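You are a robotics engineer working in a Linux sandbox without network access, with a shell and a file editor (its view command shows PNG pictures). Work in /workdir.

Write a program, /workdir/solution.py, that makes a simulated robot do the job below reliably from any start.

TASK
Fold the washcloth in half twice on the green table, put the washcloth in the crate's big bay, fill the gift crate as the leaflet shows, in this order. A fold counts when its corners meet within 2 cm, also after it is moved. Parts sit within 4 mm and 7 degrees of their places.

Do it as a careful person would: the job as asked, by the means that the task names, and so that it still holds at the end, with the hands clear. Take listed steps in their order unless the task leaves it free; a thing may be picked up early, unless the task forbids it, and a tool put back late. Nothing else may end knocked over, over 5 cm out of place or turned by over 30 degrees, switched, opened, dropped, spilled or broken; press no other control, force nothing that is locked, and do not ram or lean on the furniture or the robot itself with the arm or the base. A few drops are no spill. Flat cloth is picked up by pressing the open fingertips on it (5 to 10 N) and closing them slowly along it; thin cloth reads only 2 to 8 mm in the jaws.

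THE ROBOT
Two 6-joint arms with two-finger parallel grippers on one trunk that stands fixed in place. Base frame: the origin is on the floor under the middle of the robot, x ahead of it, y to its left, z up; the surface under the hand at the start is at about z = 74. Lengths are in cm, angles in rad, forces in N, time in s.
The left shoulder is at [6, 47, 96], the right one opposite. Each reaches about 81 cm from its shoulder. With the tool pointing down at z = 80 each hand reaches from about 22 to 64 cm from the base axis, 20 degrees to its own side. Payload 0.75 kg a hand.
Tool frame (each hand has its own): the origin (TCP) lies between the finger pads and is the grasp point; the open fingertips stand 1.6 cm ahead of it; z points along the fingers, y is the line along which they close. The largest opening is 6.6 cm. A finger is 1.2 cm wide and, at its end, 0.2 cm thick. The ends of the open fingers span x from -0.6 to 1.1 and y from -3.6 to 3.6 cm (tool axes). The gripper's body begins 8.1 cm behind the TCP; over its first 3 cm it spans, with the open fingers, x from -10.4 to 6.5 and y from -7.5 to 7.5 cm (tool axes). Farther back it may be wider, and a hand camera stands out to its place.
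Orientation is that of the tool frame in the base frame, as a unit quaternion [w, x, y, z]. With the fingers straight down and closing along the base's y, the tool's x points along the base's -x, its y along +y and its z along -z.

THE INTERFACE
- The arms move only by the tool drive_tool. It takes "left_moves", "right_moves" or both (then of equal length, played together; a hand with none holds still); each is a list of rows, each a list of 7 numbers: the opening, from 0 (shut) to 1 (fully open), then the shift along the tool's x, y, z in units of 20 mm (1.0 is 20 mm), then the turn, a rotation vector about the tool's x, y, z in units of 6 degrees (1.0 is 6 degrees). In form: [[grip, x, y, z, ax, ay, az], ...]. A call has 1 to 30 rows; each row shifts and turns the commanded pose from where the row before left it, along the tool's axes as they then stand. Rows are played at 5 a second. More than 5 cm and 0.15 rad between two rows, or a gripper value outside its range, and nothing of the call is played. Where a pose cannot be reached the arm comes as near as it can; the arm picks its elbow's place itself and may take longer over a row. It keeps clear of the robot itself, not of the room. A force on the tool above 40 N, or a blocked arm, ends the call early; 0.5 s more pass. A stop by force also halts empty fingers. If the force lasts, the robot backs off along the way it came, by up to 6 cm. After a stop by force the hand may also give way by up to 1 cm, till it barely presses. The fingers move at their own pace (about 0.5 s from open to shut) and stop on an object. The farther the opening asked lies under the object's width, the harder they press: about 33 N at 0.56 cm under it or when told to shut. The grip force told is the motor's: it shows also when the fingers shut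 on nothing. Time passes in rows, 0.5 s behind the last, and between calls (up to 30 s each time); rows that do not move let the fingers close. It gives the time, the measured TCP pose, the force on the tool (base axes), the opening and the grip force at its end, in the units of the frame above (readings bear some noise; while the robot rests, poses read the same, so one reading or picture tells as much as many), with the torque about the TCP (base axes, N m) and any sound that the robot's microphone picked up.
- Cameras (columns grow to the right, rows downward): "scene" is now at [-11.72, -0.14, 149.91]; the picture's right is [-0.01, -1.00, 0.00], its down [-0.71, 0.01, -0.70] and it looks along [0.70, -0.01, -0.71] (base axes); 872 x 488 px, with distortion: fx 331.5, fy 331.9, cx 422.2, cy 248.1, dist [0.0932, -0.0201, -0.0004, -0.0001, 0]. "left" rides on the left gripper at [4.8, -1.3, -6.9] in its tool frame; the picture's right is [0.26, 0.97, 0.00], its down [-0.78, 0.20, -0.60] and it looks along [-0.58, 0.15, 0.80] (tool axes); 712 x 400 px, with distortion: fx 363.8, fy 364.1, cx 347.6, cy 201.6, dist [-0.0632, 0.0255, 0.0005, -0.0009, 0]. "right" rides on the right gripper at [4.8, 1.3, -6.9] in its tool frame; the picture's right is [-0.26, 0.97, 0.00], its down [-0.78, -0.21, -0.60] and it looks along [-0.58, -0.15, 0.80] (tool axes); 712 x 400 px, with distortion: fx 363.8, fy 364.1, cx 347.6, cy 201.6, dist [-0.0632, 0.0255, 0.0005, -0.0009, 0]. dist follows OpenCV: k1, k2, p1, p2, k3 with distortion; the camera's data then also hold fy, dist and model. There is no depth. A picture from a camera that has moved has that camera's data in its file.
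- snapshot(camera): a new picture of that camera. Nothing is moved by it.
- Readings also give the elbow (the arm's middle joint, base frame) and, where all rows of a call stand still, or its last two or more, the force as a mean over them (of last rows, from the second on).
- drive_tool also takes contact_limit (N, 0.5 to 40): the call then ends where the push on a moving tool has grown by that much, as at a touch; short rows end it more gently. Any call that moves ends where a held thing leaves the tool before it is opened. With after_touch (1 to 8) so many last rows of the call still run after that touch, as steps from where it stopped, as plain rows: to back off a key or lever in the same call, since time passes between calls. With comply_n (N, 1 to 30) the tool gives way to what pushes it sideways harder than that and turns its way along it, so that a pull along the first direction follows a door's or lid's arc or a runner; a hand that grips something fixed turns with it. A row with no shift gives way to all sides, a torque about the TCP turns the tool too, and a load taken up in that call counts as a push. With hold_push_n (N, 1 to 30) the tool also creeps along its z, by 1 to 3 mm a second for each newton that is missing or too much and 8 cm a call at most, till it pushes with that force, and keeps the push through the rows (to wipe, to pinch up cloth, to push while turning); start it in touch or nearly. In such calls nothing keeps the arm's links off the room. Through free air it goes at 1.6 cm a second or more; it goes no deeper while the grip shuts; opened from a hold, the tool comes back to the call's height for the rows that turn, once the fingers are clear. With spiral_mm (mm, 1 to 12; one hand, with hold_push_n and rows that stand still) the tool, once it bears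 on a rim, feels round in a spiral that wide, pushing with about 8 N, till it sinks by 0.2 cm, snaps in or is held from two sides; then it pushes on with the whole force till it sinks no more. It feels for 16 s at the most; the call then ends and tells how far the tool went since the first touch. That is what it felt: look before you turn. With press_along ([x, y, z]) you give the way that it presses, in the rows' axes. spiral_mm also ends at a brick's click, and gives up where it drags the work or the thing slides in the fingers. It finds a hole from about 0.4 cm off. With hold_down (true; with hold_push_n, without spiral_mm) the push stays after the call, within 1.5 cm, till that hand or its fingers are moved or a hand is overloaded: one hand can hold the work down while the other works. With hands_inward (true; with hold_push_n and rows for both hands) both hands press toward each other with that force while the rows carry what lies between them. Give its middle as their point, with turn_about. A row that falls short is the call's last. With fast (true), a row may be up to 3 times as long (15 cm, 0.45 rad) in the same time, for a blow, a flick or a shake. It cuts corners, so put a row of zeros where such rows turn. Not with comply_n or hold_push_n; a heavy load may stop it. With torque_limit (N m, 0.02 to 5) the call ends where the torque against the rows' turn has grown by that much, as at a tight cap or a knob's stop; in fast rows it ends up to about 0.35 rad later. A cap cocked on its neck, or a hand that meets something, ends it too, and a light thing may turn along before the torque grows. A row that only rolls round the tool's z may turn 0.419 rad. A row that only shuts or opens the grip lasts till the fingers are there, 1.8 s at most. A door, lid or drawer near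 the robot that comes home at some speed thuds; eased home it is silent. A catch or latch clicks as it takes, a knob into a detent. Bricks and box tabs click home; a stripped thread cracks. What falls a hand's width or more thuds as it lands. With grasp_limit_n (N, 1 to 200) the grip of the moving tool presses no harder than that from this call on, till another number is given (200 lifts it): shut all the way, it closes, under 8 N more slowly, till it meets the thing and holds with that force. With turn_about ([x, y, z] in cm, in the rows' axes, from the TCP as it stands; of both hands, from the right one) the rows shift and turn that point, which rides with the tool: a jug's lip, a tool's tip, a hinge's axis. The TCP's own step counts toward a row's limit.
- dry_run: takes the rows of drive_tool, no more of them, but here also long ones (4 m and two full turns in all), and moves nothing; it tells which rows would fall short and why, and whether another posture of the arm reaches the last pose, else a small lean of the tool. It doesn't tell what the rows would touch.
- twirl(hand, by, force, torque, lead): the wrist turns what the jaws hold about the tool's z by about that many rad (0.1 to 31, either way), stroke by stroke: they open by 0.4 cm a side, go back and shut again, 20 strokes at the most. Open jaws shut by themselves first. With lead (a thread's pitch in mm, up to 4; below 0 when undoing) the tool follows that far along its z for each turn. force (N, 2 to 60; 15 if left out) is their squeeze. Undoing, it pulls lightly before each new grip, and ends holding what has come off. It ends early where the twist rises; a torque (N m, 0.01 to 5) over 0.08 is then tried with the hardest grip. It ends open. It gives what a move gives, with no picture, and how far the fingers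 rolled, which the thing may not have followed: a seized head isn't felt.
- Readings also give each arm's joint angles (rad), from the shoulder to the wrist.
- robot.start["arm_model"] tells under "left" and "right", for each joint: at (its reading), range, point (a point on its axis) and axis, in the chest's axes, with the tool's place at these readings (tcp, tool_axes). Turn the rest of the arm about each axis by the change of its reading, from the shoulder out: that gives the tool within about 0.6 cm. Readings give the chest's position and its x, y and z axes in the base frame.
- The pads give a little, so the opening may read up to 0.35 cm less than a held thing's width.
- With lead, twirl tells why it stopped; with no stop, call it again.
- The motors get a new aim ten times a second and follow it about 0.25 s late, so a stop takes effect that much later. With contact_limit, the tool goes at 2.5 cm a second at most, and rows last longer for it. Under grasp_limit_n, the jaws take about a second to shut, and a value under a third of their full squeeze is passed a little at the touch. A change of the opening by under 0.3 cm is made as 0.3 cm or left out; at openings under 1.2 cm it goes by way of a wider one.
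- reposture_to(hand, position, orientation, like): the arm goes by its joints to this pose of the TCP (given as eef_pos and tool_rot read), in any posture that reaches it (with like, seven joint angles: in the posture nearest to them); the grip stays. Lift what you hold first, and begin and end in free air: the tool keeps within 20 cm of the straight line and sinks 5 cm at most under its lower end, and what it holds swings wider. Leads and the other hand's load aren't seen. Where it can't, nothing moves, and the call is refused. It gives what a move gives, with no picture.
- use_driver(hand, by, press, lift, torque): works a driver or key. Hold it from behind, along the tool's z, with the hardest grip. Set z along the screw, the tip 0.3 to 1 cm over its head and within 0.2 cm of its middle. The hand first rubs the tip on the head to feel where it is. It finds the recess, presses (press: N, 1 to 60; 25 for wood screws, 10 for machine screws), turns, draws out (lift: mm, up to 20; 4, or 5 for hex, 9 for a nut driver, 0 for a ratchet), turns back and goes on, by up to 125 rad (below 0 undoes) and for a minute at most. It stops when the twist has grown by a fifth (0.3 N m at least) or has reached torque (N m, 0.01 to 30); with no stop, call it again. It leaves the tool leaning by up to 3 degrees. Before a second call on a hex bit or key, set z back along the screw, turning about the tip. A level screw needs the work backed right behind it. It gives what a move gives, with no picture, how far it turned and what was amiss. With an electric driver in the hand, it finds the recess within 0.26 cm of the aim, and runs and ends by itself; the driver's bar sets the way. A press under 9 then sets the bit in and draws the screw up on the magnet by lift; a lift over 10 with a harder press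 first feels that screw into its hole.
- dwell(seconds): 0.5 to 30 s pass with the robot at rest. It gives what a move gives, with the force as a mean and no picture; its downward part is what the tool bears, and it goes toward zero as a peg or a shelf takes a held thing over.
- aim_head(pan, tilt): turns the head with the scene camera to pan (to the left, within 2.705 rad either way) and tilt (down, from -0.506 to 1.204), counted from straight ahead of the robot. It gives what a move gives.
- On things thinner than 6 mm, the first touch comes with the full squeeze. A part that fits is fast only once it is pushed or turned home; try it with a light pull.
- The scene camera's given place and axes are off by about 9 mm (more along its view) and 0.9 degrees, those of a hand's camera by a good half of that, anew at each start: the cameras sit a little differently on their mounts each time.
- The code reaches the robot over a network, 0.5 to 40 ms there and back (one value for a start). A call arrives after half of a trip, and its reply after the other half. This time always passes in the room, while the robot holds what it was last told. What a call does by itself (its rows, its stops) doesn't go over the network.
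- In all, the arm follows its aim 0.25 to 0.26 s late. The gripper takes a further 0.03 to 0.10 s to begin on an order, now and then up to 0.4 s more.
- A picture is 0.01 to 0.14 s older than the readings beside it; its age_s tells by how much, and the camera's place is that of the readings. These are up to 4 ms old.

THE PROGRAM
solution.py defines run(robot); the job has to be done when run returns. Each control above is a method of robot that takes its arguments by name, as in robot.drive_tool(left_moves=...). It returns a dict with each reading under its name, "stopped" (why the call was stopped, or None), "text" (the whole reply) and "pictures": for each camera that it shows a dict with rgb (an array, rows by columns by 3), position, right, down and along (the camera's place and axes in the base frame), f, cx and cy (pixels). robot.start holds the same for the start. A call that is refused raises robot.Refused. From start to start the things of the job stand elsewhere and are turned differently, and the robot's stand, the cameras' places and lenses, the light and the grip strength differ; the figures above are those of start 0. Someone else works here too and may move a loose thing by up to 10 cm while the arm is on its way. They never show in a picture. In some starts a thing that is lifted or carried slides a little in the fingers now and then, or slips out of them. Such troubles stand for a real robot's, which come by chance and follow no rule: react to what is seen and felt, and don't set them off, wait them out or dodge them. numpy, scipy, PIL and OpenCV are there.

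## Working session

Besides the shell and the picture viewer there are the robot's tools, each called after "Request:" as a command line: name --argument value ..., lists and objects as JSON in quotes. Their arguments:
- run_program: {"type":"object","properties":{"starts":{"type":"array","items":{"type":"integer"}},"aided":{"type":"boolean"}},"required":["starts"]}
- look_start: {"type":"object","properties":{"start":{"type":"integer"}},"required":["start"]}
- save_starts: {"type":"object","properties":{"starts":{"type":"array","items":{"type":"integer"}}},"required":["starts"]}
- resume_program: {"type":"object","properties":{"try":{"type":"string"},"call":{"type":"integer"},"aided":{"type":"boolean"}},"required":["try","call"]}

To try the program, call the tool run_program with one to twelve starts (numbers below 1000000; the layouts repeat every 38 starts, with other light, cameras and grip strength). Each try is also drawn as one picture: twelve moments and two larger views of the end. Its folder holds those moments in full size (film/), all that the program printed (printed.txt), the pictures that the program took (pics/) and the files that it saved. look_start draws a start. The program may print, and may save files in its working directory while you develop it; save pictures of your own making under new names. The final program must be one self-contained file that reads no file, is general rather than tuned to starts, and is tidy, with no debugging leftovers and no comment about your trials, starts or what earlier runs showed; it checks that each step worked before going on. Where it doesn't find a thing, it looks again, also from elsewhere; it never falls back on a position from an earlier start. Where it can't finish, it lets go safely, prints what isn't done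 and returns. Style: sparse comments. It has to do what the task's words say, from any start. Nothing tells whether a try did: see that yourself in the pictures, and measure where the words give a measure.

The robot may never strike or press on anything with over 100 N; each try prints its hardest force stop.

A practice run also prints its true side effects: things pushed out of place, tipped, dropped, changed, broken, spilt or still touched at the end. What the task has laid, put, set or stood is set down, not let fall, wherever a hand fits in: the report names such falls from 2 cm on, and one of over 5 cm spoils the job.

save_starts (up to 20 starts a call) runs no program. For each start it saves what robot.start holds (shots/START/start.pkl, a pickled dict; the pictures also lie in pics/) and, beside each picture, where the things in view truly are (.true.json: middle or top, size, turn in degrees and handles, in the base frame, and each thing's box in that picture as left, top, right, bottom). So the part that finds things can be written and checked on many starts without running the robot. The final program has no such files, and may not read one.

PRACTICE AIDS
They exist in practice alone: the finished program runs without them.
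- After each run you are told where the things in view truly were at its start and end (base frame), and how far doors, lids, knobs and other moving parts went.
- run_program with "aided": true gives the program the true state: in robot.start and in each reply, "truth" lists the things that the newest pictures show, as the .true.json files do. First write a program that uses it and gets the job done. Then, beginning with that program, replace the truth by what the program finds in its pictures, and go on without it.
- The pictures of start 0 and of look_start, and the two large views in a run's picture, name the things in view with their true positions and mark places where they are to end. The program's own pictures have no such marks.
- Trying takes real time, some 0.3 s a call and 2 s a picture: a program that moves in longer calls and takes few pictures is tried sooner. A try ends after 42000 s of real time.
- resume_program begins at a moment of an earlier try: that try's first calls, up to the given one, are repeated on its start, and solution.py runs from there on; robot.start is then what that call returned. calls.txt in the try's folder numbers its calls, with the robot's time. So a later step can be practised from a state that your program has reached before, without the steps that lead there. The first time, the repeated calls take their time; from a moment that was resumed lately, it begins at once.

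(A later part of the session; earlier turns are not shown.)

```bash
cd /workdir && cat src/a_base.py src/c_robot.py
```

```text
from itertools import chain, product

import numpy as np
import cv2
from scipy.optimize import linprog
from scipy.spatial import cKDTree
from scipy.spatial.transform import Rotation
from scipy.stats import theilslopes

TABLE = 74.0
DOWN = np.diag([-1.0, 1.0, -1.0])
SIDE = {"left": 1.0, "right": -1.0}
X, Y, Z = np.eye(3)


def vec(*v):
    return np.array(v, float)


def unit(v):
    return v / (np.linalg.norm(v, axis=-1, keepdims=True) + 1e-12)


def rexp(v):
    return cv2.Rodrigues(np.asarray(v, float))[0]


def rlog(R):
    return Rotation.from_matrix(R).as_rotvec()


def rx(deg):
    return rexp(X * np.radians(deg))


def ry(deg):
    return rexp(Y * np.radians(deg))


def rz(deg):
    return rexp(Z * np.radians(deg))


def pose(p=(0, 0, 0), R=np.eye(3)):
    T = np.eye(4)
    T[:3, :3], T[:3, 3] = R, p
    return T


def inv(T):
    return pose(-T[:3, :3].T @ T[:3, 3], T[:3, :3].T)


def apply(T, P):
    return np.asarray(P, float) @ T[:3, :3].T + T[:3, 3]


def twist(v):
    return pose(v[:3], rexp(v[3:]))


def untwist(T):
    return np.r_[T[:3, 3], rlog(T[:3, :3])]


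def shifted(T, d):
    return pose(T[:3, 3] + d, T[:3, :3])


def blend(A, B, t):
    R = A[:3, :3] @ rexp(t * rlog(A[:3, :3].T @ B[:3, :3]))
    return pose(A[:3, 3] + t * (B[:3, 3] - A[:3, 3]), R)
from src.b_vision import *


# Arms

LOW = vec(-3.054, -1.815, 0.035, -3.054, -1.833, -3.054)
HIGH = vec(3.054, 1.222, 3.107, 3.054, 2.199, 3.054)
EASY_LOW = vec(-1.7, -1.3, 0.5, -2.6, 0.3, -2.93)
EASY_HIGH = vec(1.7, 1.15, 2.8, 2.6, 2.12, 2.93)
UPPER, FORE, HAND = vec(5.955, 0, 30), 30.0, 19.97
OPEN = 6.6
FINGER_LINES = (((0.877, 0.244, 1.45), (1.62, 1.802, -2.2)), ((0.3, -0.016, 1.516), (-0.3, -0.013, 1.494)),
                ((-0.139, -0.005, 1.45), (-1.956, 0.496, -3.6)))
FINGER_HULLS = (
    [(0.85, -0.02, 1.55), (0.85, 0.25, 1.55), (-0.2, -0.02, 1.55), (-0.2, 0.25, 1.55), (1.7, 1.95, -2.5),
     (1.9, 0.45, -3.6), (1.9, 2.3, -3.6), (-2.6, 0.6, -5.4), (-2.6, 2.3, -5.4)],
    [(x, y, z) for y in (0.45, 2.55) for x, z in ((1.9, -3.6), (2.6, -4.35), (2.9, -5.2), (2.7, -6.2), (-2.6, -6.2))])


def prism(outline, half, step=1.2):
    """Points round an outline in x and z, drawn out to either side in y."""
    corners = np.array(outline, float)
    rim = np.vstack([np.linspace(a, b, int(np.linalg.norm(b - a) / step) + 1, endpoint=False)
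                     for a, b in zip(corners, np.roll(corners, -1, 0))])
    return np.array([(x, y, z) for x, z in rim for y in np.linspace(-half, half, int(2 * half / step) + 2)])


FINGER = np.array([(x, y, z) for z in np.linspace(1.6, -8, 17)
                   for x in np.linspace(np.interp(-z, (-1.6, 3.6, 5), (-0.4, -2.4, -2.8)),
                                        np.interp(-z, (-1.6, 2.4, 3.6), (0.9, 1.9, 2.9)), 4)
                   for y in np.linspace(np.interp(-z, (0, 3.6), (0, 0.4)), np.interp(-z, (-1.6, 3.6), (0.27, 2.5)), 4)])
PALM = (prism([(-2.7, -8.1), (2.8, -8.1), (2.8, -10.7), (-2.7, -10.7)], 7.5),
        prism([(2.8, -8.3), (4.3, -7.6), (5.3, -6.8), (6.6, -8.2), (5.5, -9.4), (2.8, -9.2)], 2.2),
        prism([(-3.2, -11), (-6.2, -11.4), (-10.4, -9.7), (-11.4, -12), (-7.3, -14), (-3.2, -14)], 2.3))


class Trouble(Exception):
    pass


class Slip(Trouble):
    pass


def shoulder(name):
    return vec(6, 47 * SIDE[name], 96)


def links(name, q):
    s = -SIDE[name]
    T = pose(shoulder(name), rexp(Z * s * q[0]))
    out = [T]
    for p, turn in ((0 * Z, Y * q[1]), (UPPER, Y * q[2]), (FORE * Z, Z * s * q[3]), (0 * Z, Y * q[4]),
                    (HAND * Z, Z * s * q[5])):
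        T = T @ pose(p, rexp(turn))
        out.append(T)
    return out


def forward(name, q):
    return links(name, q)[-1]


def inverse(name, T):
    s = -SIDE[name]
    w = T[:3, 3] - HAND * T[:3, 2] - shoulder(name)
    upper, bend = np.linalg.norm(UPPER), np.arctan2(UPPER[0], UPPER[2])
    c = (w @ w - upper ** 2 - FORE ** 2) / (2 * upper * FORE)
    elbow = np.arccos(np.clip(c, -1, 1))
    lean = np.arctan2(np.hypot(w[0], w[1]), w[2]) - np.arctan2(FORE * np.sin(elbow), upper + FORE * np.cos(elbow))
    pan = np.arctan2(w[1], w[0])
    W = (rexp(Z * pan) @ rexp(Y * (lean + elbow))).T @ T[:3, :3]
    return vec(s * pan, lean - bend, elbow + bend, s * np.arctan2(W[1, 2], W[0, 2]),
               np.arccos(np.clip(W[2, 2], -1, 1)), s * np.arctan2(W[2, 1], -W[2, 0]))


def slopes(f, n, h=1e-4):
    """Twist of the pose f(x), in its own frame, for each part of x near 0."""
    back = inv(f(np.zeros(n)))
    return np.array([untwist(back @ f(h * e)) for e in np.eye(n)]).T / h


class Arm:
    """An arm whose poses are true ones: the readings' errors, once estimated, are taken out."""

    def __init__(self, name):
        self.name, self.side = name, SIDE[name]
        self.error = np.zeros(18)
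        along, right = unit(vec(-0.577, 0.153 * self.side, 0.802)), unit(vec(0.256 * self.side, 0.967, 0))
        down = unit(np.cross(along, right))
        self.mount = pose((4.76, -1.26 * self.side, -7.0), np.c_[np.cross(down, along), down, along])
        self.way, self.trim = np.zeros(6), np.zeros(6)
        self.opening = OPEN
        self.travel, self.load = np.zeros(6), np.zeros((0, 3))
        self.q = self.aim = self.command = self.width = self.force = None
        self.lost = True

    def read(self, reply):
        q = np.delete(np.array(reply[self.name + "_joint angles"], float), 2)
        T = forward(self.name, q)
        J = T[:3, :3] @ slopes(lambda d: forward(self.name, q + d), 6)[:3]
        self.q = q + J.T @ np.linalg.solve(J @ J.T + 100 * np.eye(3), reply[self.name + "_eef_pos"] - T[:3, 3])
        self.width = reply[self.name + "_grip_width"]
        self.force = np.array(reply[self.name + "_wrist_force"], float)

    def base(self, error):
        return pose(shoulder(self.name)) @ twist(error[:6]) @ pose(-shoulder(self.name))

    def tool(self, q=None, error=None):
        error = self.error if error is None else error
        return self.base(error) @ forward(self.name, (self.q if q is None else q) + error[6:12] + error[12:])

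    def camera(self):
        return self.tool() @ self.mount

    def target(self):
        return self.tool(self.aim)

    def joints(self, T):
        return inverse(self.name, inv(self.base(self.error)) @ T) - self.error[6:12] - self.error[12:]

    def reaches(self, T, spare=0.0):
        q = self.joints(T)
        return bool((q > EASY_LOW + spare).all() and (q < EASY_HIGH - spare).all())

    def adrift(self):
        """Tells whether the commanded pose is unknown, or has wandered from where it is thought to be."""
        return self.lost or np.abs(self.q - self.aim - self.trim).max() > 0.02

    def stretch(self, q):
        return np.linalg.norm((links(self.name, q)[3][:3, 3] - shoulder(self.name))[:2])

    def order(self, q):
        """The pose to command so that the joints, with their sag and friction, come to q."""
        reach = self.stretch(q)
        sag = vec(0, -0.45 * reach, -5.5, 0, -3, 0)
        friction = vec(1.6, 0.8 + 0.23 * reach, 5.3, 2.6, 3.5, 2.0)
        self.way = np.where(np.abs(q - self.aim) > 7e-4, np.sign(q - self.aim), self.way)
        self.travel += np.abs(q - self.aim)
        self.aim = q
        return forward(self.name, np.clip(q + (sag + friction * self.way) / 1000 + self.trim, LOW + 0.02, HIGH - 0.02))

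    def line(self, *poses, start=None, step=3.0, turn=0.1):
        """Joint angles, a row apart, along straight lines through the poses."""
        start = self.aim if start is None else start
        path, A = [], self.tool(start)
        for B in poses:
            d = untwist(inv(A) @ B)
            n = int(max(np.linalg.norm(d[:3]) / step, np.linalg.norm(d[3:]) / turn)) + 1
            path += [self.joints(blend(A, B, (i + 1) / n)) for i in range(n)]
            A = B
        steps = np.abs(np.diff([start, *path], axis=0))
        if steps.max() > 0.6 or np.min(path, 0)[2] < 0.25 or (np.abs(np.array(path)[:, [3, 5]]) > 3.03).any():
            raise Trouble(f"the {self.name} arm cannot follow a path")
        return path

    def swing(self, goal, start=None, step=3.0, turn=0.1):
        """Joint angles, a row apart, as the joints turn evenly to those of goal."""
        start = self.aim if start is None else start
        T = [self.tool(start + (goal - start) * t) for t in np.linspace(0, 1, 7)]
        d = np.array([untwist(inv(a) @ b) for a, b in zip(T, T[1:])])
        n = int(6 * max(np.linalg.norm(d[:, :3], axis=1).max() / step, np.linalg.norm(d[:, 3:], axis=1).max() / turn))
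        return [start + (goal - start) * t for t in np.linspace(0, 1, n + 2)[1:]]

    def eased(self, path):
        """Far out, the shoulder stalls unless it rises slowly."""
        rows = []
        for a, b in zip([self.aim, *path], path):
            n = int(max(0, a[1] - b[1]) / np.interp(self.stretch(a), (48, 53, 56), (0.15, 0.04, 0.018))) + 1
            rows += list(np.linspace(a, b, n + 1)[1:])
        return rows

    def finger_points(self, points, width=None):
        half = Y * (self.width if width is None else width) / 2
        return [(np.array(points, float) + half) * (1, s, 1) for s in (-1, 1)]

    def hull(self, q, width=None):
        """Points of the hand and forearm, each with a radius, in the base frame."""
        frames = [self.base(self.error) @ T for T in links(self.name, q + self.error[6:12] + self.error[12:])]
        P = apply(frames[5], np.vstack([*self.finger_points(FINGER, self.opening if width is None else width),
                                        *PALM, self.load]))
        wrist = frames[3][:3, 3]
        spine = np.vstack([np.linspace(apply(frames[5], -13 * Z), wrist, 3), np.linspace(wrist, frames[2][:3, 3], 9)])
        return np.vstack([P, spine]), np.r_[np.zeros(len(P)), 3.5, 4.0, np.full(len(spine) - 2, 4.5)]

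    def mask_fingers(self, view):
        for hull in FINGER_HULLS:
            for P in self.finger_points(hull):
                C = apply(inv(self.mount), P)
                C[:, 2] = np.maximum(C[:, 2], 0.3)
                view.cover(np.linspace(C[:, None], C[None], 9).reshape(-1, 3))

    def mask_arm(self, view, camera):
        """Leaves this arm out of another camera's picture."""
        frames = [inv(camera) @ self.base(self.error) @ T for T in links(self.name, self.q + self.error[6:12])]
        for P in (*self.finger_points(FINGER), *PALM):
            view.cover(apply(frames[5], P))
        joints = [apply(frames[5], -12 * Z), *(frames[i][:3, 3] for i in (3, 2, 1))]
        ball = 4.5 * unit(np.array(list(product((-1, 0, 1), repeat=3)), float))
        for a, b in zip(joints, joints[1:]):
            view.cover((np.linspace(a, b, 6)[:, None] + ball).reshape(-1, 3))

    def fit_mount(self, view):
        """Finds how the camera sits on the hand from the outline of the open fingers."""
        view.free[:] = True
        P, D, step = [], [], []
        for (a, b), n, sign in zip(np.array(FINGER_LINES), (30, 8, 30), (-1, 1, 1)):
            for s, p in zip((-1, 1), self.finger_points(a + np.linspace(0.03, 1, n)[:, None] * (b - a))):
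                P.append(p)
                D.append(np.tile(unit(b - a) * (1, s, 1), (n, 1)))
                step.append(np.full((n, 3), 60.0 * s * sign))
        edges = np.vstack(P), np.vstack(D), np.vstack(step), np.ones(sum(map(len, P)))
        J = slopes(lambda d: inv(self.mount @ twist(d)), 6)
        cov = J @ np.diag(vec(0.4, 0.4, 0.65, 0.006, 0.006, 0.006) ** 2) @ J.T
        nominal = inv(self.mount)
        fits = [fit_edges(view, M, edges, cov) for M in search_edges(view, nominal, edges, cov)]
        M, _, share = max(fits, key=lambda fit: fit[2])
        if share > 0.7:
            self.mount = inv(fit_edges(view, M, edges, cov, (2, 1.5, 1), nominal)[0])
        return share > 0.7


class Body:
    """Moves both arms."""

    def __init__(self, robot):
        self.robot = robot
        self.left, self.right = self.arms = Arm("left"), Arm("right")
        for arm in self.arms:
            arm.read(robot.start)
            arm.aim, arm.command = arm.q, forward(arm.name, arm.q)

    def note(self, *words):
        pass

    def call(self, control, **arguments):
        reply = getattr(self.robot, control)(**arguments)
        for arm in self.arms:
            arm.read(reply)
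        return reply

    def anchor(self, arm):
        """Rows are relative; a move by the joints sets the commanded pose anew. Failing that, it is estimated."""
        arm.aim, arm.trim = arm.q, np.zeros(6)
        T = arm.command = arm.order(arm.q)
        x, y, z, w = Rotation.from_matrix(T[:3, :3]).as_quat().tolist()
        try:
            self.call("reposture_to", hand=arm.name, position=T[:3, 3].tolist(), orientation=[w, x, y, z])
        except self.robot.Refused:
            arm.lost = True
        else:
            arm.lost = False

    def play(self, paths, openings=None, **options):
        """Plays joint paths of one or both arms together. Gives why it stopped early, or None."""
        count = max(map(len, paths.values()))
        for first in range(0, count, 30):
            moves = {}
            for arm, path in paths.items():
                rows = moves[arm.name + "_moves"] = []
                for i in range(first, min(first + 30, count)):
                    if openings and arm in openings:
                        arm.opening = openings[arm][min(i, len(openings[arm]) - 1)]
                    T = arm.order(path[min(i, len(path) - 1)])
                    d = untwist(inv(arm.command) @ T)
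                    d /= max(1, np.linalg.norm(d[:3]) / 4.9, np.linalg.norm(d[3:]) / 0.148)
                    arm.command = arm.command @ twist(d)
                    rows.append(np.r_[np.clip(arm.opening / OPEN, 0, 1), d[:3] / 2, d[3:] / np.radians(6)].tolist())
            stopped = self.call("drive_tool", **moves, **options)["stopped"]
            for arm in paths:
                if stopped or np.abs(arm.q - arm.aim).max() > 0.15:
                    arm.aim, arm.command, arm.lost = arm.q, forward(arm.name, arm.q), True
                    stopped = stopped or "fell short"
            if stopped:
                return stopped
        return None

    def go(self, arm, *poses, step=3.0, turn=0.1):
        return self.play({arm: arm.line(*poses, step=step, turn=turn)})

    def settle(self, goals, within=0.1, tries=4):
        """In free air, trims the commands until the tools rest at their goals."""
        for _ in range(tries):
            paths = {}
            for arm, T in goals.items():
                miss = untwist(inv(arm.tool()) @ T)
                if np.linalg.norm(miss[:3]) + 8 * np.linalg.norm(miss[3:]) > within:
                    arm.trim = np.clip(arm.trim + np.clip(arm.aim - arm.q, -0.02, 0.02), -0.04, 0.04)
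                    arm.aim = arm.q
                    paths[arm] = arm.line(T)
            if not paths or self.play(paths):
                return

    def grip(self, arm, opening, rows=2, **options):
        return self.play({arm: [arm.aim] * rows}, {arm: [opening]}, **options)
```

```bash
cd /workdir && cat src/e_setup.py src/h_jars.py src/i_job.py
```

```text
from src.d_world import *


# Getting ready

PLATFORM = Shape([(-30, 18.3, -60, 60, 0, 83.1, "black")], step=50)
PARK = {name: pose((32, 50 * side, 99), DOWN) for name, side in SIDE.items()}
PANS = (-0.1, 0.3, -0.5)


def facing(yaw, lean=0.0):
    """Fingers down, camera looking toward yaw; a lean swings the fingertips that way."""
    return rz(yaw) @ ry(-lean) @ DOWN


def tip_pose(p, R):
    return pose(p - 1.6 * R[:, 2], R)


def bearing(arm, p):
    d = vec(*p[:2]) - shoulder(arm.name)[:2]
    return np.degrees(np.arctan2(d[1], d[0]))


def vantage(arm, target, R, distance, spot=(0, -0.3)):
    """The tool's pose from which the hand's camera shows a target at a spot of its picture."""
    return pose(target - distance * R @ arm.mount[:3, :3] @ unit(vec(*spot, 1)) - R @ arm.mount[:3, 3], R)


def apart(one, other):
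    """The distance between two arms' hulls."""
    (P, r), (Q, s) = one, other
    thin = cKDTree(P[r == 0]).query(Q)[0] - s
    thick = np.linalg.norm(P[r > 0][:, None] - Q, axis=2) - r[r > 0][:, None] - s
    return min(thin.min(), thick.min())


class Setup:
    def __init__(self, robot):
        self.body = Body(robot)
        self.world = World(self.body)
        self.left, self.right = self.arms = self.body.arms
        self.pan = None

    def room(self, arm, q, width=None, without=(), floor=True):
        P, radius = arm.hull(q, width)
        return min(self.world.clearance(P, radius, without, floor), (PLATFORM.distance(P) - radius).min())

    def fits(self, arm, poses, width=None, without=(), least=0.3):
        """Tells whether an arm reaches all the poses and touches nothing there but the table."""
        return all(arm.reaches(T, 0.02) for T in poses) and all(
            self.room(arm, arm.joints(T), width, without, False) > least for T in poses)

    def raised(self, arm, T, height):
        """Joint angles for a pose higher up, and nearer or more upright where it has to be."""
        back = unit((shoulder(arm.name) - T[:3, 3]) * (1, 1, 0))
        up = shifted(T, Z * max(0, height - T[2, 3]))
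        upright = pose(up[:3, 3], rexp(np.cross(T[:3, 2], -Z)) @ T[:3, :3])
        poses = (shifted(blend(up, upright, t), back * d) for d in range(0, 20, 2) for t in (0, 0.3, 0.6, 1))
        return arm.joints(next((U for U in poses if arm.reaches(U)), T))

    def route(self, arm, goal):
        """The lowest of a few ways to a goal that keeps clear of things."""
        here, end = arm.target(), arm.joints(goal)
        ends = [(T[:3, 3], self.room(arm, q)) for T, q in ((here, arm.aim), (goal, end))]
        ways = []
        for height in (0, 84, 89, 94, 100, 107):
            stops = [arm.aim] + [self.raised(arm, T, height) for T in (here, goal) if T[2, 3] < height - 1] + [end]
            spare = min(self.room(arm, q) - min(
                [2.0] + [room - 0.2 + 0.15 * np.linalg.norm(arm.tool(q)[:3, 3] - p) for p, room in ends])
                for a, b in zip(stops, stops[1:]) for q in arm.swing(b, a, step=2.0))
            ways.append((spare, [q for a, b in zip(stops, stops[1:]) for q in arm.swing(b, a, step=4.0, turn=0.135)]))
            if spare >= 0:
                break
        spare, path = max(ways, key=lambda way: way[0])
        if spare < -1.0:
            raise Trouble(f"the {arm.name} arm has no free way")
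        return path

    def travel(self, goals, last=None):
        """Takes hands to their goals; one of them may be held back to arrive last."""
        for _ in range(3):
            for arm in goals:
                if arm.adrift():
                    self.body.anchor(arm)
            paths = {arm: arm.eased(self.route(arm, goal)) for arm, goal in goals.items()}
            if last:
                wait = max(len(path) for arm, path in paths.items() if arm is not last) + 4 - len(paths[last])
                paths[last] = [last.aim] * wait + paths[last]
            stopped = self.body.play(paths)
            if not stopped:
                return
            if "left the tool" in stopped:
                raise Slip("something has slipped out of the fingers")
            self.body.play({arm: arm.swing(arm.aim + (0, -0.07, -0.03, 0, 0.1, 0), step=0.9) for arm in goals})
        raise Trouble(f"an arm was stopped on its way ({stopped})")

    def sweep(self, keys, step=1.5, **options):
        """Moves hands in step with each other along straight lines through their poses."""
        paths = {arm: [] for arm in keys}
        for legs in zip(*(zip([arm.target(), *poses], poses) for arm, poses in keys.items())):
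            moves = np.array([untwist(inv(A) @ B) for A, B in legs])
            n = int(max(np.linalg.norm(moves[:, :3], axis=1).max() / step,
                        np.linalg.norm(moves[:, 3:], axis=1).max() / 0.12)) + 1
            for arm, (A, B) in zip(keys, legs):
                paths[arm] += [arm.joints(blend(A, B, (i + 1) / n)) for i in range(n)]
        return self.body.play(paths, **options)

    def park(self, *arms):
        goals = {arm: PARK[arm.name] for arm in arms or self.arms
                 if arm.lost or not np.allclose(arm.target(), PARK[arm.name], atol=0.3)}
        if goals:
            self.travel(goals)

    def gaze(self, pan):
        if pan != self.pan:
            self.pan = pan
            self.body.call("aim_head", pan=pan, tilt=0.85)

    def overlook(self, arm, target, yaw, distance=30):
        """A pose from which a hand's camera shows a target, or None."""
        poses = (vantage(arm, target, facing(yaw, lean), distance) for lean in range(0, 60, 5))
        return next((T for T in poses if arm.reaches(T)), None)

    def other_views(self):
        """Pictures from ever more places, for something that did not show."""
        for arm, x, y in ((self.right, 66, -45), (self.right, 64, -18), (self.right, 40, -33), (self.left, 45, 33),
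                          (self.left, 58, 8)):
            T = self.overlook(arm, vec(x, y, TABLE + 3), bearing(arm, (x, y)), 36)
            if T is not None:
                self.park(*(other for other in self.arms if other is not arm))
                self.travel({arm: T})
                yield self.world.look(arm)
        self.park()
        for pan in (*PANS[1:], PANS[0]):
            self.gaze(pan)
            yield self.world.look()

    def survey(self):
        """With both hands parked, sees where everything stands now. Gives the jars that do not show."""
        world = self.world
        self.park()
        self.gaze(PANS[0])
        view = world.look()
        lost = [name for name in ("crate", "rack") if not world.track(view, name) and name not in world.found]
        if world.front is None:
            world.find_table(view)
        if world.leaflet is None:
            world.find_leaflet(view)
        missing = [paint for paint in JARS if paint not in world.packed and not world.find_jar(view, paint)]
        for name in lost:
            if not any(world.find(view, name) for view in self.other_views()):
                raise Trouble(f"the {name} was not found")
        return missing

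    def inspect(self, views):
        """Lets hands look at the crate or the rack: views gives each a name, a target and a heading."""
        goals = {arm: self.overlook(arm, target, yaw) for arm, (_, target, yaw) in views.items()}
        goals = {arm: T for arm, T in goals.items() if T is not None}
        if goals:
            self.travel(goals)
        for arm in goals:
            self.world.observe(self.world.look(arm), views[arm][0])

    def prepare(self):
        """Finds the things, and learns from several views how far the cameras and arms are off."""
        world = self.world
        self.park()
        for arm in self.arms:
            for yaw in (25, -25, None):
                if arm.fit_mount(world.look(arm)):
                    break
                if yaw is None:
                    raise Trouble(f"the {arm.name} camera does not show the fingers")
                self.travel({arm: pose((40, 35 * arm.side, 96), facing(yaw, -15))})
        self.survey()
        crate, rack = (apply(world.place(name), 3 * Z) for name in ("crate", "rack"))
        for yaw in (0, 80, -80):
            self.inspect({self.left: ("rack", rack, -yaw), self.right: ("crate", crate, yaw)})
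        self.park(self.right)
        self.inspect({self.left: ("crate", crate + 10 * Y, -70)})
        world.leaflet = None
from src.g_plates import *


# The jars and bottles

CELLS = {paint: vec(x, y, 0.6) for paint, (x, y) in zip(JARS, product((6.5, 0, -6.5), (-6.84, -13.36)))}
STANDING = (0.6, 0.6, 0.03, 1e-3, 1e-3, 1e-3)
GRASPED = (0.25, 0.1, 0.3, 0.006, 0.012, 1e-3)
SLIPPED = (0.6, 0.1, 0.8, 0.006, 0.1, 1e-3)
AJAR = 6.0


def jar_grasps(paint):
    """Poses of the hand in a jar's frame, from upright to leaning; the last hold by the fingertips, to reach far."""
    top = JARS[paint].tubes[0][2]
    return [pose(Z * (top - drop), facing(0, lean)) @ pose((-0.2, 0, -depth)) for leans, drop, depth in
            ((range(0, 43, 6), 1.3 if top > 7 else 1.0, 0.5), (range(45, 64, 3), 1.0, 0.8)) for lean in leans]


def jar_way(T):
    return T, T @ pose(-2 * Z), T @ pose(-7 * Z), shifted(T, 2 * Z), shifted(T, 5.5 * Z)


class Packing(Retrieving):
    def roomiest(self, frames, grasp, width, without, spare):
        """Of a jar's frames, each with a cost, the one that leaves the hand most room; and that room."""
        arm, best = self.right, (-9.0, -9.0, None)
        for cost, frame in sorted(frames, key=lambda entry: entry[0]):
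            poses = jar_way(frame @ grasp)
            if 1.5 - cost > best[0] and all(arm.reaches(T, spare) for T in poses):
                room = min(1.5, *(self.room(arm, arm.joints(T), width, without, False) for T in poses))
                if room - cost > best[0]:
                    best = room - cost, room, frame
        return best[1:]

    def at_spot(self, spot, grasp, without, spare):
        frames = [(0.004 * abs(turn), pose(spot, rz(bearing(self.right, spot) + turn))) for turn in range(-90, 91, 15)]
        return self.roomiest(frames, grasp, OPEN, without, spare)

    def at_cell(self, paint, grasp):
        """The fingers have room toward a cell's corners."""
        frames = [(0.002 * abs(turn), self.world.place("crate") @ pose(CELLS[paint], rz(turn)))
                  for turn in (45, -45, 135, -135)]
        return self.roomiest(frames, grasp, AJAR, (paint,), 0.1)

    def takes(self, paint, spot, without=()):
        for grasp in jar_grasps(paint):
            room, frame = self.at_spot(spot, grasp, (paint, *without), 0.03 if grasp[2, 2] < -0.72 else -0.05)
            if room > 0.6:
                yield grasp, frame

    def into_cell(self, paint, spot):
        for grasp, frame in self.takes(paint, spot):
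            room, goal = self.at_cell(paint, grasp)
            if room > 0.05:
                return paint, grasp, frame, goal
        return None

    def aside(self, paint, keep_clear=np.zeros((0, 3))):
        """A move to the nearest free spot from which the jar can go into its cell."""
        world, here = self.world, self.world.jars[paint]
        grasp, frame = next(self.takes(paint, here), (None, None))
        if grasp is None:
            return None
        spots = table_spots(world.front + 6, 68, world.right_end + 6, 5, 3)
        spots = spots[np.linalg.norm((spots - shoulder("right"))[:, :2], axis=1) < 62]
        for spot in spots[np.argsort(np.linalg.norm(spots - here, axis=1))]:
            if JARS[paint].distance(keep_clear - spot).min(initial=9) > 3 and world.clearance(
                    spot + Z * [[2], [6]], 2.6, (paint,), False) > 2.5:
                room, goal = self.at_spot(spot, grasp, (paint,), 0.1)
                if room > 1 and self.into_cell(paint, spot):
                    return paint, grasp, frame, goal
        return None

    def clearing(self, paint, others, keep_clear=np.zeros((0, 3))):
        """A move of one of the jars that keep the hand from this one."""
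        arm, jars = self.right, self.world.jars
        others = [other for other in others if other != paint]
        grasp, frame = next(self.takes(paint, jars[paint], others), (None, None))
        if grasp is None or not others:
            return None
        hand = np.vstack([arm.hull(arm.joints(T), OPEN)[0] for T in jar_way(frame @ grasp)])
        other = min(others, key=lambda other: JARS[other].distance(hand - jars[other]).min())
        keep_clear = np.vstack([keep_clear, hand])
        return self.aside(other, keep_clear) or self.clearing(other, others, keep_clear)

    def next_move(self, paint):
        jars = self.world.jars
        move = self.into_cell(paint, jars[paint]) or self.aside(paint) or self.clearing(paint, jars)
        if move is None:
            raise Trouble(f"the {paint} jar is out of reach")
        return move

    def holds_jar(self, paint):
        return abs(self.right.width - 2 * JARS[paint].tubes[0][0] + 0.15) < 0.45

    def let_jar_go(self, opening):
        arm = self.right
        away = arm.line(arm.target() @ pose(-3.5 * Z), arm.target() @ pose(-7 * Z), step=1.8)
        self.body.play({arm: [arm.aim] * 3 + away}, {arm: [opening] * 6 + [OPEN]})

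    def stands_at(self, frame, within):
        """Tells whether the hand's camera shows the jar where the hand is going for it."""
        world = self.world
        seen = world.observe(world.look(self.right), "held")
        return seen and np.linalg.norm((world.place("held") - frame)[:2, 3]) < within

    def grab_jar(self, paint, grasp, opening):
        """Closes the hand on the jar that stands before it. Tells whether it holds."""
        body, world, arm = self.body, self.world, self.right
        frame, arm.opening = world.place("held"), opening
        near = frame @ grasp @ pose(-3.3 * Z)
        body.go(arm, near, step=1.5)
        body.settle({arm: near}, 0.2, 2)
        if self.stands_at(frame, 0.6):
            T = world.place("held") @ grasp
            stopped = body.go(arm, T, step=0.8)
            body.note("at jar", stopped, untwist(inv(T) @ arm.tool()), arm.force)
            if not stopped and np.linalg.norm((T - arm.tool())[:3, 3]) < 0.9:
                body.settle({arm: T}, 0.3, 1)
                body.grip(arm, 0, 2)
            body.note("jar grip", untwist(inv(T) @ arm.tool()), arm.width)
        if not self.holds_jar(paint):
            self.let_jar_go(opening)
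            return False
        world.hold(arm, JARS[paint], clamped(inv(arm.tool()) @ world.place("held")), GRASPED)
        return True

    def stand_jar(self, paint, goal, opening):
        """Lowers the held jar to its goal and lets go. Tells whether it got there."""
        body, world, arm = self.body, self.world, self.right
        T = goal @ inv(world.in_hand())
        body.play({arm: arm.line(shifted(T, 0.5 * Z), step=0.5)}, contact_limit=18)
        body.note("low", untwist(inv(T) @ arm.tool()), arm.force)
        if arm.tool()[2, 3] > T[2, 3] + 2:
            return False
        body.settle({arm: shifted(T, 0.5 * Z)}, 0.12, 3)
        body.play({arm: arm.line(shifted(T, -0.15 * Z), step=0.25)}, contact_limit=18)
        body.note("down", untwist(inv(T) @ arm.tool()), arm.force, self.truth())
        world.hold(None, JARS[paint], goal, STANDING)
        self.let_jar_go(opening)
        return True

    def carry_jar(self, paint, goal, height):
        """Takes the held jar to a height over its goal and sees how it sits in the fingers."""
        world, arm = self.world, self.right
        if self.holds_jar(paint):
            self.travel({arm: shifted(goal @ inv(world.in_hand()), height * Z)})
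        if not self.holds_jar(paint):
            raise Slip(f"the {paint} jar has slipped")
        view = world.look(arm)
        world.observe(view, "held")
        return view

    def seat_jar(self, paint, seat):
        """Takes the held jar to its cell and stands it there. Tells whether it went in."""
        body, world, arm = self.body, self.world, self.right
        for _ in range(4):
            goal = world.place("crate") @ seat
            if not world.observe(self.carry_jar(paint, goal, 6.5), "crate", 0.45):
                world.track(world.look(), "crate")
            if np.linalg.norm((world.place("crate") @ seat - goal)[:3, 3]) > 1.5:
                continue
            above = world.place("crate") @ shifted(seat, 5.3 * Z) @ inv(world.in_hand())
            body.go(arm, above, step=0.6)
            body.settle({arm: above}, 0.15, 2)
            body.note("hover", self.truth())
            if self.holds_jar(paint) and self.stand_jar(paint, world.place("crate") @ seat, AJAR):
                return True
            if self.holds_jar(paint):
                body.go(arm, shifted(arm.target(), (above[2, 3] + 1 - arm.target()[2, 3]) * Z), step=0.8)
        return False

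    def put_back(self, paint, frame):
        """Stands the jar where it came from; a bottle that has slipped may hang by its cap."""
        body, world, arm = self.body, self.world, self.right
        if arm.width > 1:
            if not self.holds_jar(paint):
                world.hold(arm, JARS[paint], inv(arm.tool()) @ shifted(world.place("held"), -3.5 * Z), SLIPPED)
                world.observe(world.look(arm), "held")
                body.note("caught", self.truth())
            if np.linalg.norm((world.place("held") - frame)[:2, 3]) > 2:
                body.go(arm, shifted(arm.target(), 4 * Z), step=1.0)
                self.travel({arm: shifted(frame @ inv(world.in_hand()), 3 * Z)})
            if self.stand_jar(paint, frame, OPEN):
                return
            if arm.width > 1:
                raise Trouble(f"the {paint} jar cannot be set down")
        world.drop()
        body.grip(arm, OPEN)
        body.go(arm, shifted(arm.target(), 4 * Z), step=1.0)

    def centre_jar(self, paint, grasp, seat):
        """Looks at the jar in its cell and sets it again while it is off the middle."""
        world, arm = self.world, self.right
        for again in (True, True, False):
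            view = world.look(arm)
            world.observe(view, "crate", 0.45)
            if not world.observe(view, "held") and not world.observe(world.look(), "held"):
                return
            place = (inv(world.place("crate")) @ world.place("held"))[:3, 3]
            miss = np.linalg.norm((place - CELLS[paint])[:2])
            self.body.note("placed", place - CELLS[paint], self.truth())
            if miss < (0.27 if again else 0.4):
                world.packed[paint] = place
                return
            if again and self.grab_jar(paint, grasp, AJAR):
                self.stand_jar(paint, world.place("crate") @ seat, AJAR)

    def move_jar(self, paint, grasp, frame, goal):
        body, world, arm = self.body, self.world, self.right
        seat, arm.opening = inv(world.place("crate")) @ goal, OPEN
        self.travel({arm: frame @ grasp @ pose(-7 * Z)})
        del world.jars[paint]
        world.hold(None, JARS[paint], frame, STANDING)
        taken = self.stands_at(frame, 1.5) and self.grab_jar(paint, grasp, OPEN)
        spot = vec(*world.place("held")[:2, 3], TABLE)
        try:
            if taken:
                body.go(arm, shifted(arm.target(), 1.5 * Z), shifted(arm.target(), 5 * Z), step=1.0)
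                body.note("lifted", arm.width, self.truth())
                if seat[2, 3] < 0.3:
                    self.carry_jar(paint, goal, 3)
                    if self.stand_jar(paint, goal, OPEN):
                        world.jars[paint] = goal[:3, 3]
                        return
                elif self.seat_jar(paint, seat):
                    return self.centre_jar(paint, grasp, seat)
        except Slip:
            pass
        if taken:
            self.put_back(paint, pose(spot, frame[:3, :3]))
        world.jars[paint] = spot

    def in_cell(self, paint):
        """Looks for a jar in its cell, and centres it if it is there."""
        world, arm = self.world, self.right
        view, grasp = world.look(), jar_grasps(paint)[2]
        goal = self.at_cell(paint, grasp)[1]
        top = [Z * JARS[paint].tubes[0][2]]
        if goal is not None and view.shows(world.camera(view), apply(goal, top), paint)[0] > 0.5:
            self.travel({arm: goal @ grasp @ pose(-7 * Z)})
            world.hold(None, JARS[paint], goal, STANDING)
            self.centre_jar(paint, grasp, inv(world.place("crate")) @ goal)
            world.drop()
        return paint in world.packed

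    def pack_jar(self, paint):
        world = self.world
        for _ in range(10):
            if paint in self.survey():
                if self.in_cell(paint):
                    world.jars.pop(paint, None)
                    return
                if not any(world.find_jar(view, paint) for view in self.other_views()):
                    raise Trouble(f"the {paint} jar was not found standing")
            self.move_jar(*self.next_move(paint))
            world.drop()
            if paint in world.packed:
                return
        raise Trouble(f"the {paint} jar could not be put in its cell")
from src.h_jars import *


# The job

class Job(Packing):
    def steps(self):
        plates = [(name, self.pack_plate, index) for index, name in enumerate(
            ("the long divider", "the first short divider", "the second short divider", "the gift card"))]
        jars = [(f"the {paint} jar", self.pack_jar, paint) for paint in JARS]
        return [("finding things", self.prepare), ("the washcloth", self.pack_cloth), *plates[:3], *jars, plates[3],
                ("clearing the hands", self.park)]

    def set_down(self, arm):
        """Lowers what a hand holds onto the nearest free spot of the table."""
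        world, T = self.world, arm.target()
        if world.holder is arm and arm.width > 0.04:
            low = shifted(T, Z * (TABLE - apply(T, arm.load)[:, 2].min()))
            shifts = (table_spots(world.front + 6, 64, -45, 45, 3) - low[:3, 3]) * (1, 1, 0)
            poses = (shifted(low, d) for d in shifts[np.argsort(np.linalg.norm(shifts, axis=1))])
            goal = next((U for U in poses if self.fits(arm, [U, shifted(U, 4 * Z)], OPEN, least=1.5)), None)
            if goal is not None:
                self.travel({arm: shifted(goal, 4 * Z)})
            self.body.play({arm: arm.line(low if goal is None else goal, step=0.5)}, contact_limit=15)

    def open_hand(self, arm):
        if self.world.holder is arm:
            self.world.drop()
        if arm.opening == 0:
            self.body.grip(arm, min(OPEN, arm.width + 1.2))
            self.body.go(arm, arm.target() @ pose(-7 * Z), step=1.8)

    def let_go(self):
        for arm, action in product(self.arms, (self.set_down, self.open_hand, self.park)):
            try:
                action(arm)
            except (Trouble, self.body.robot.Refused):
                continue


def run(robot):
    job = Job(robot)
    steps = job.steps()
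    for done, (_, step, *arguments) in enumerate(steps):
        try:
            step(*arguments)
        except (Trouble, robot.Refused) as trouble:
            job.let_go()
            print(f"Stopped: {trouble}. Not done: {', '.join(name for name, *_ in steps[done:])}.")
            return
```

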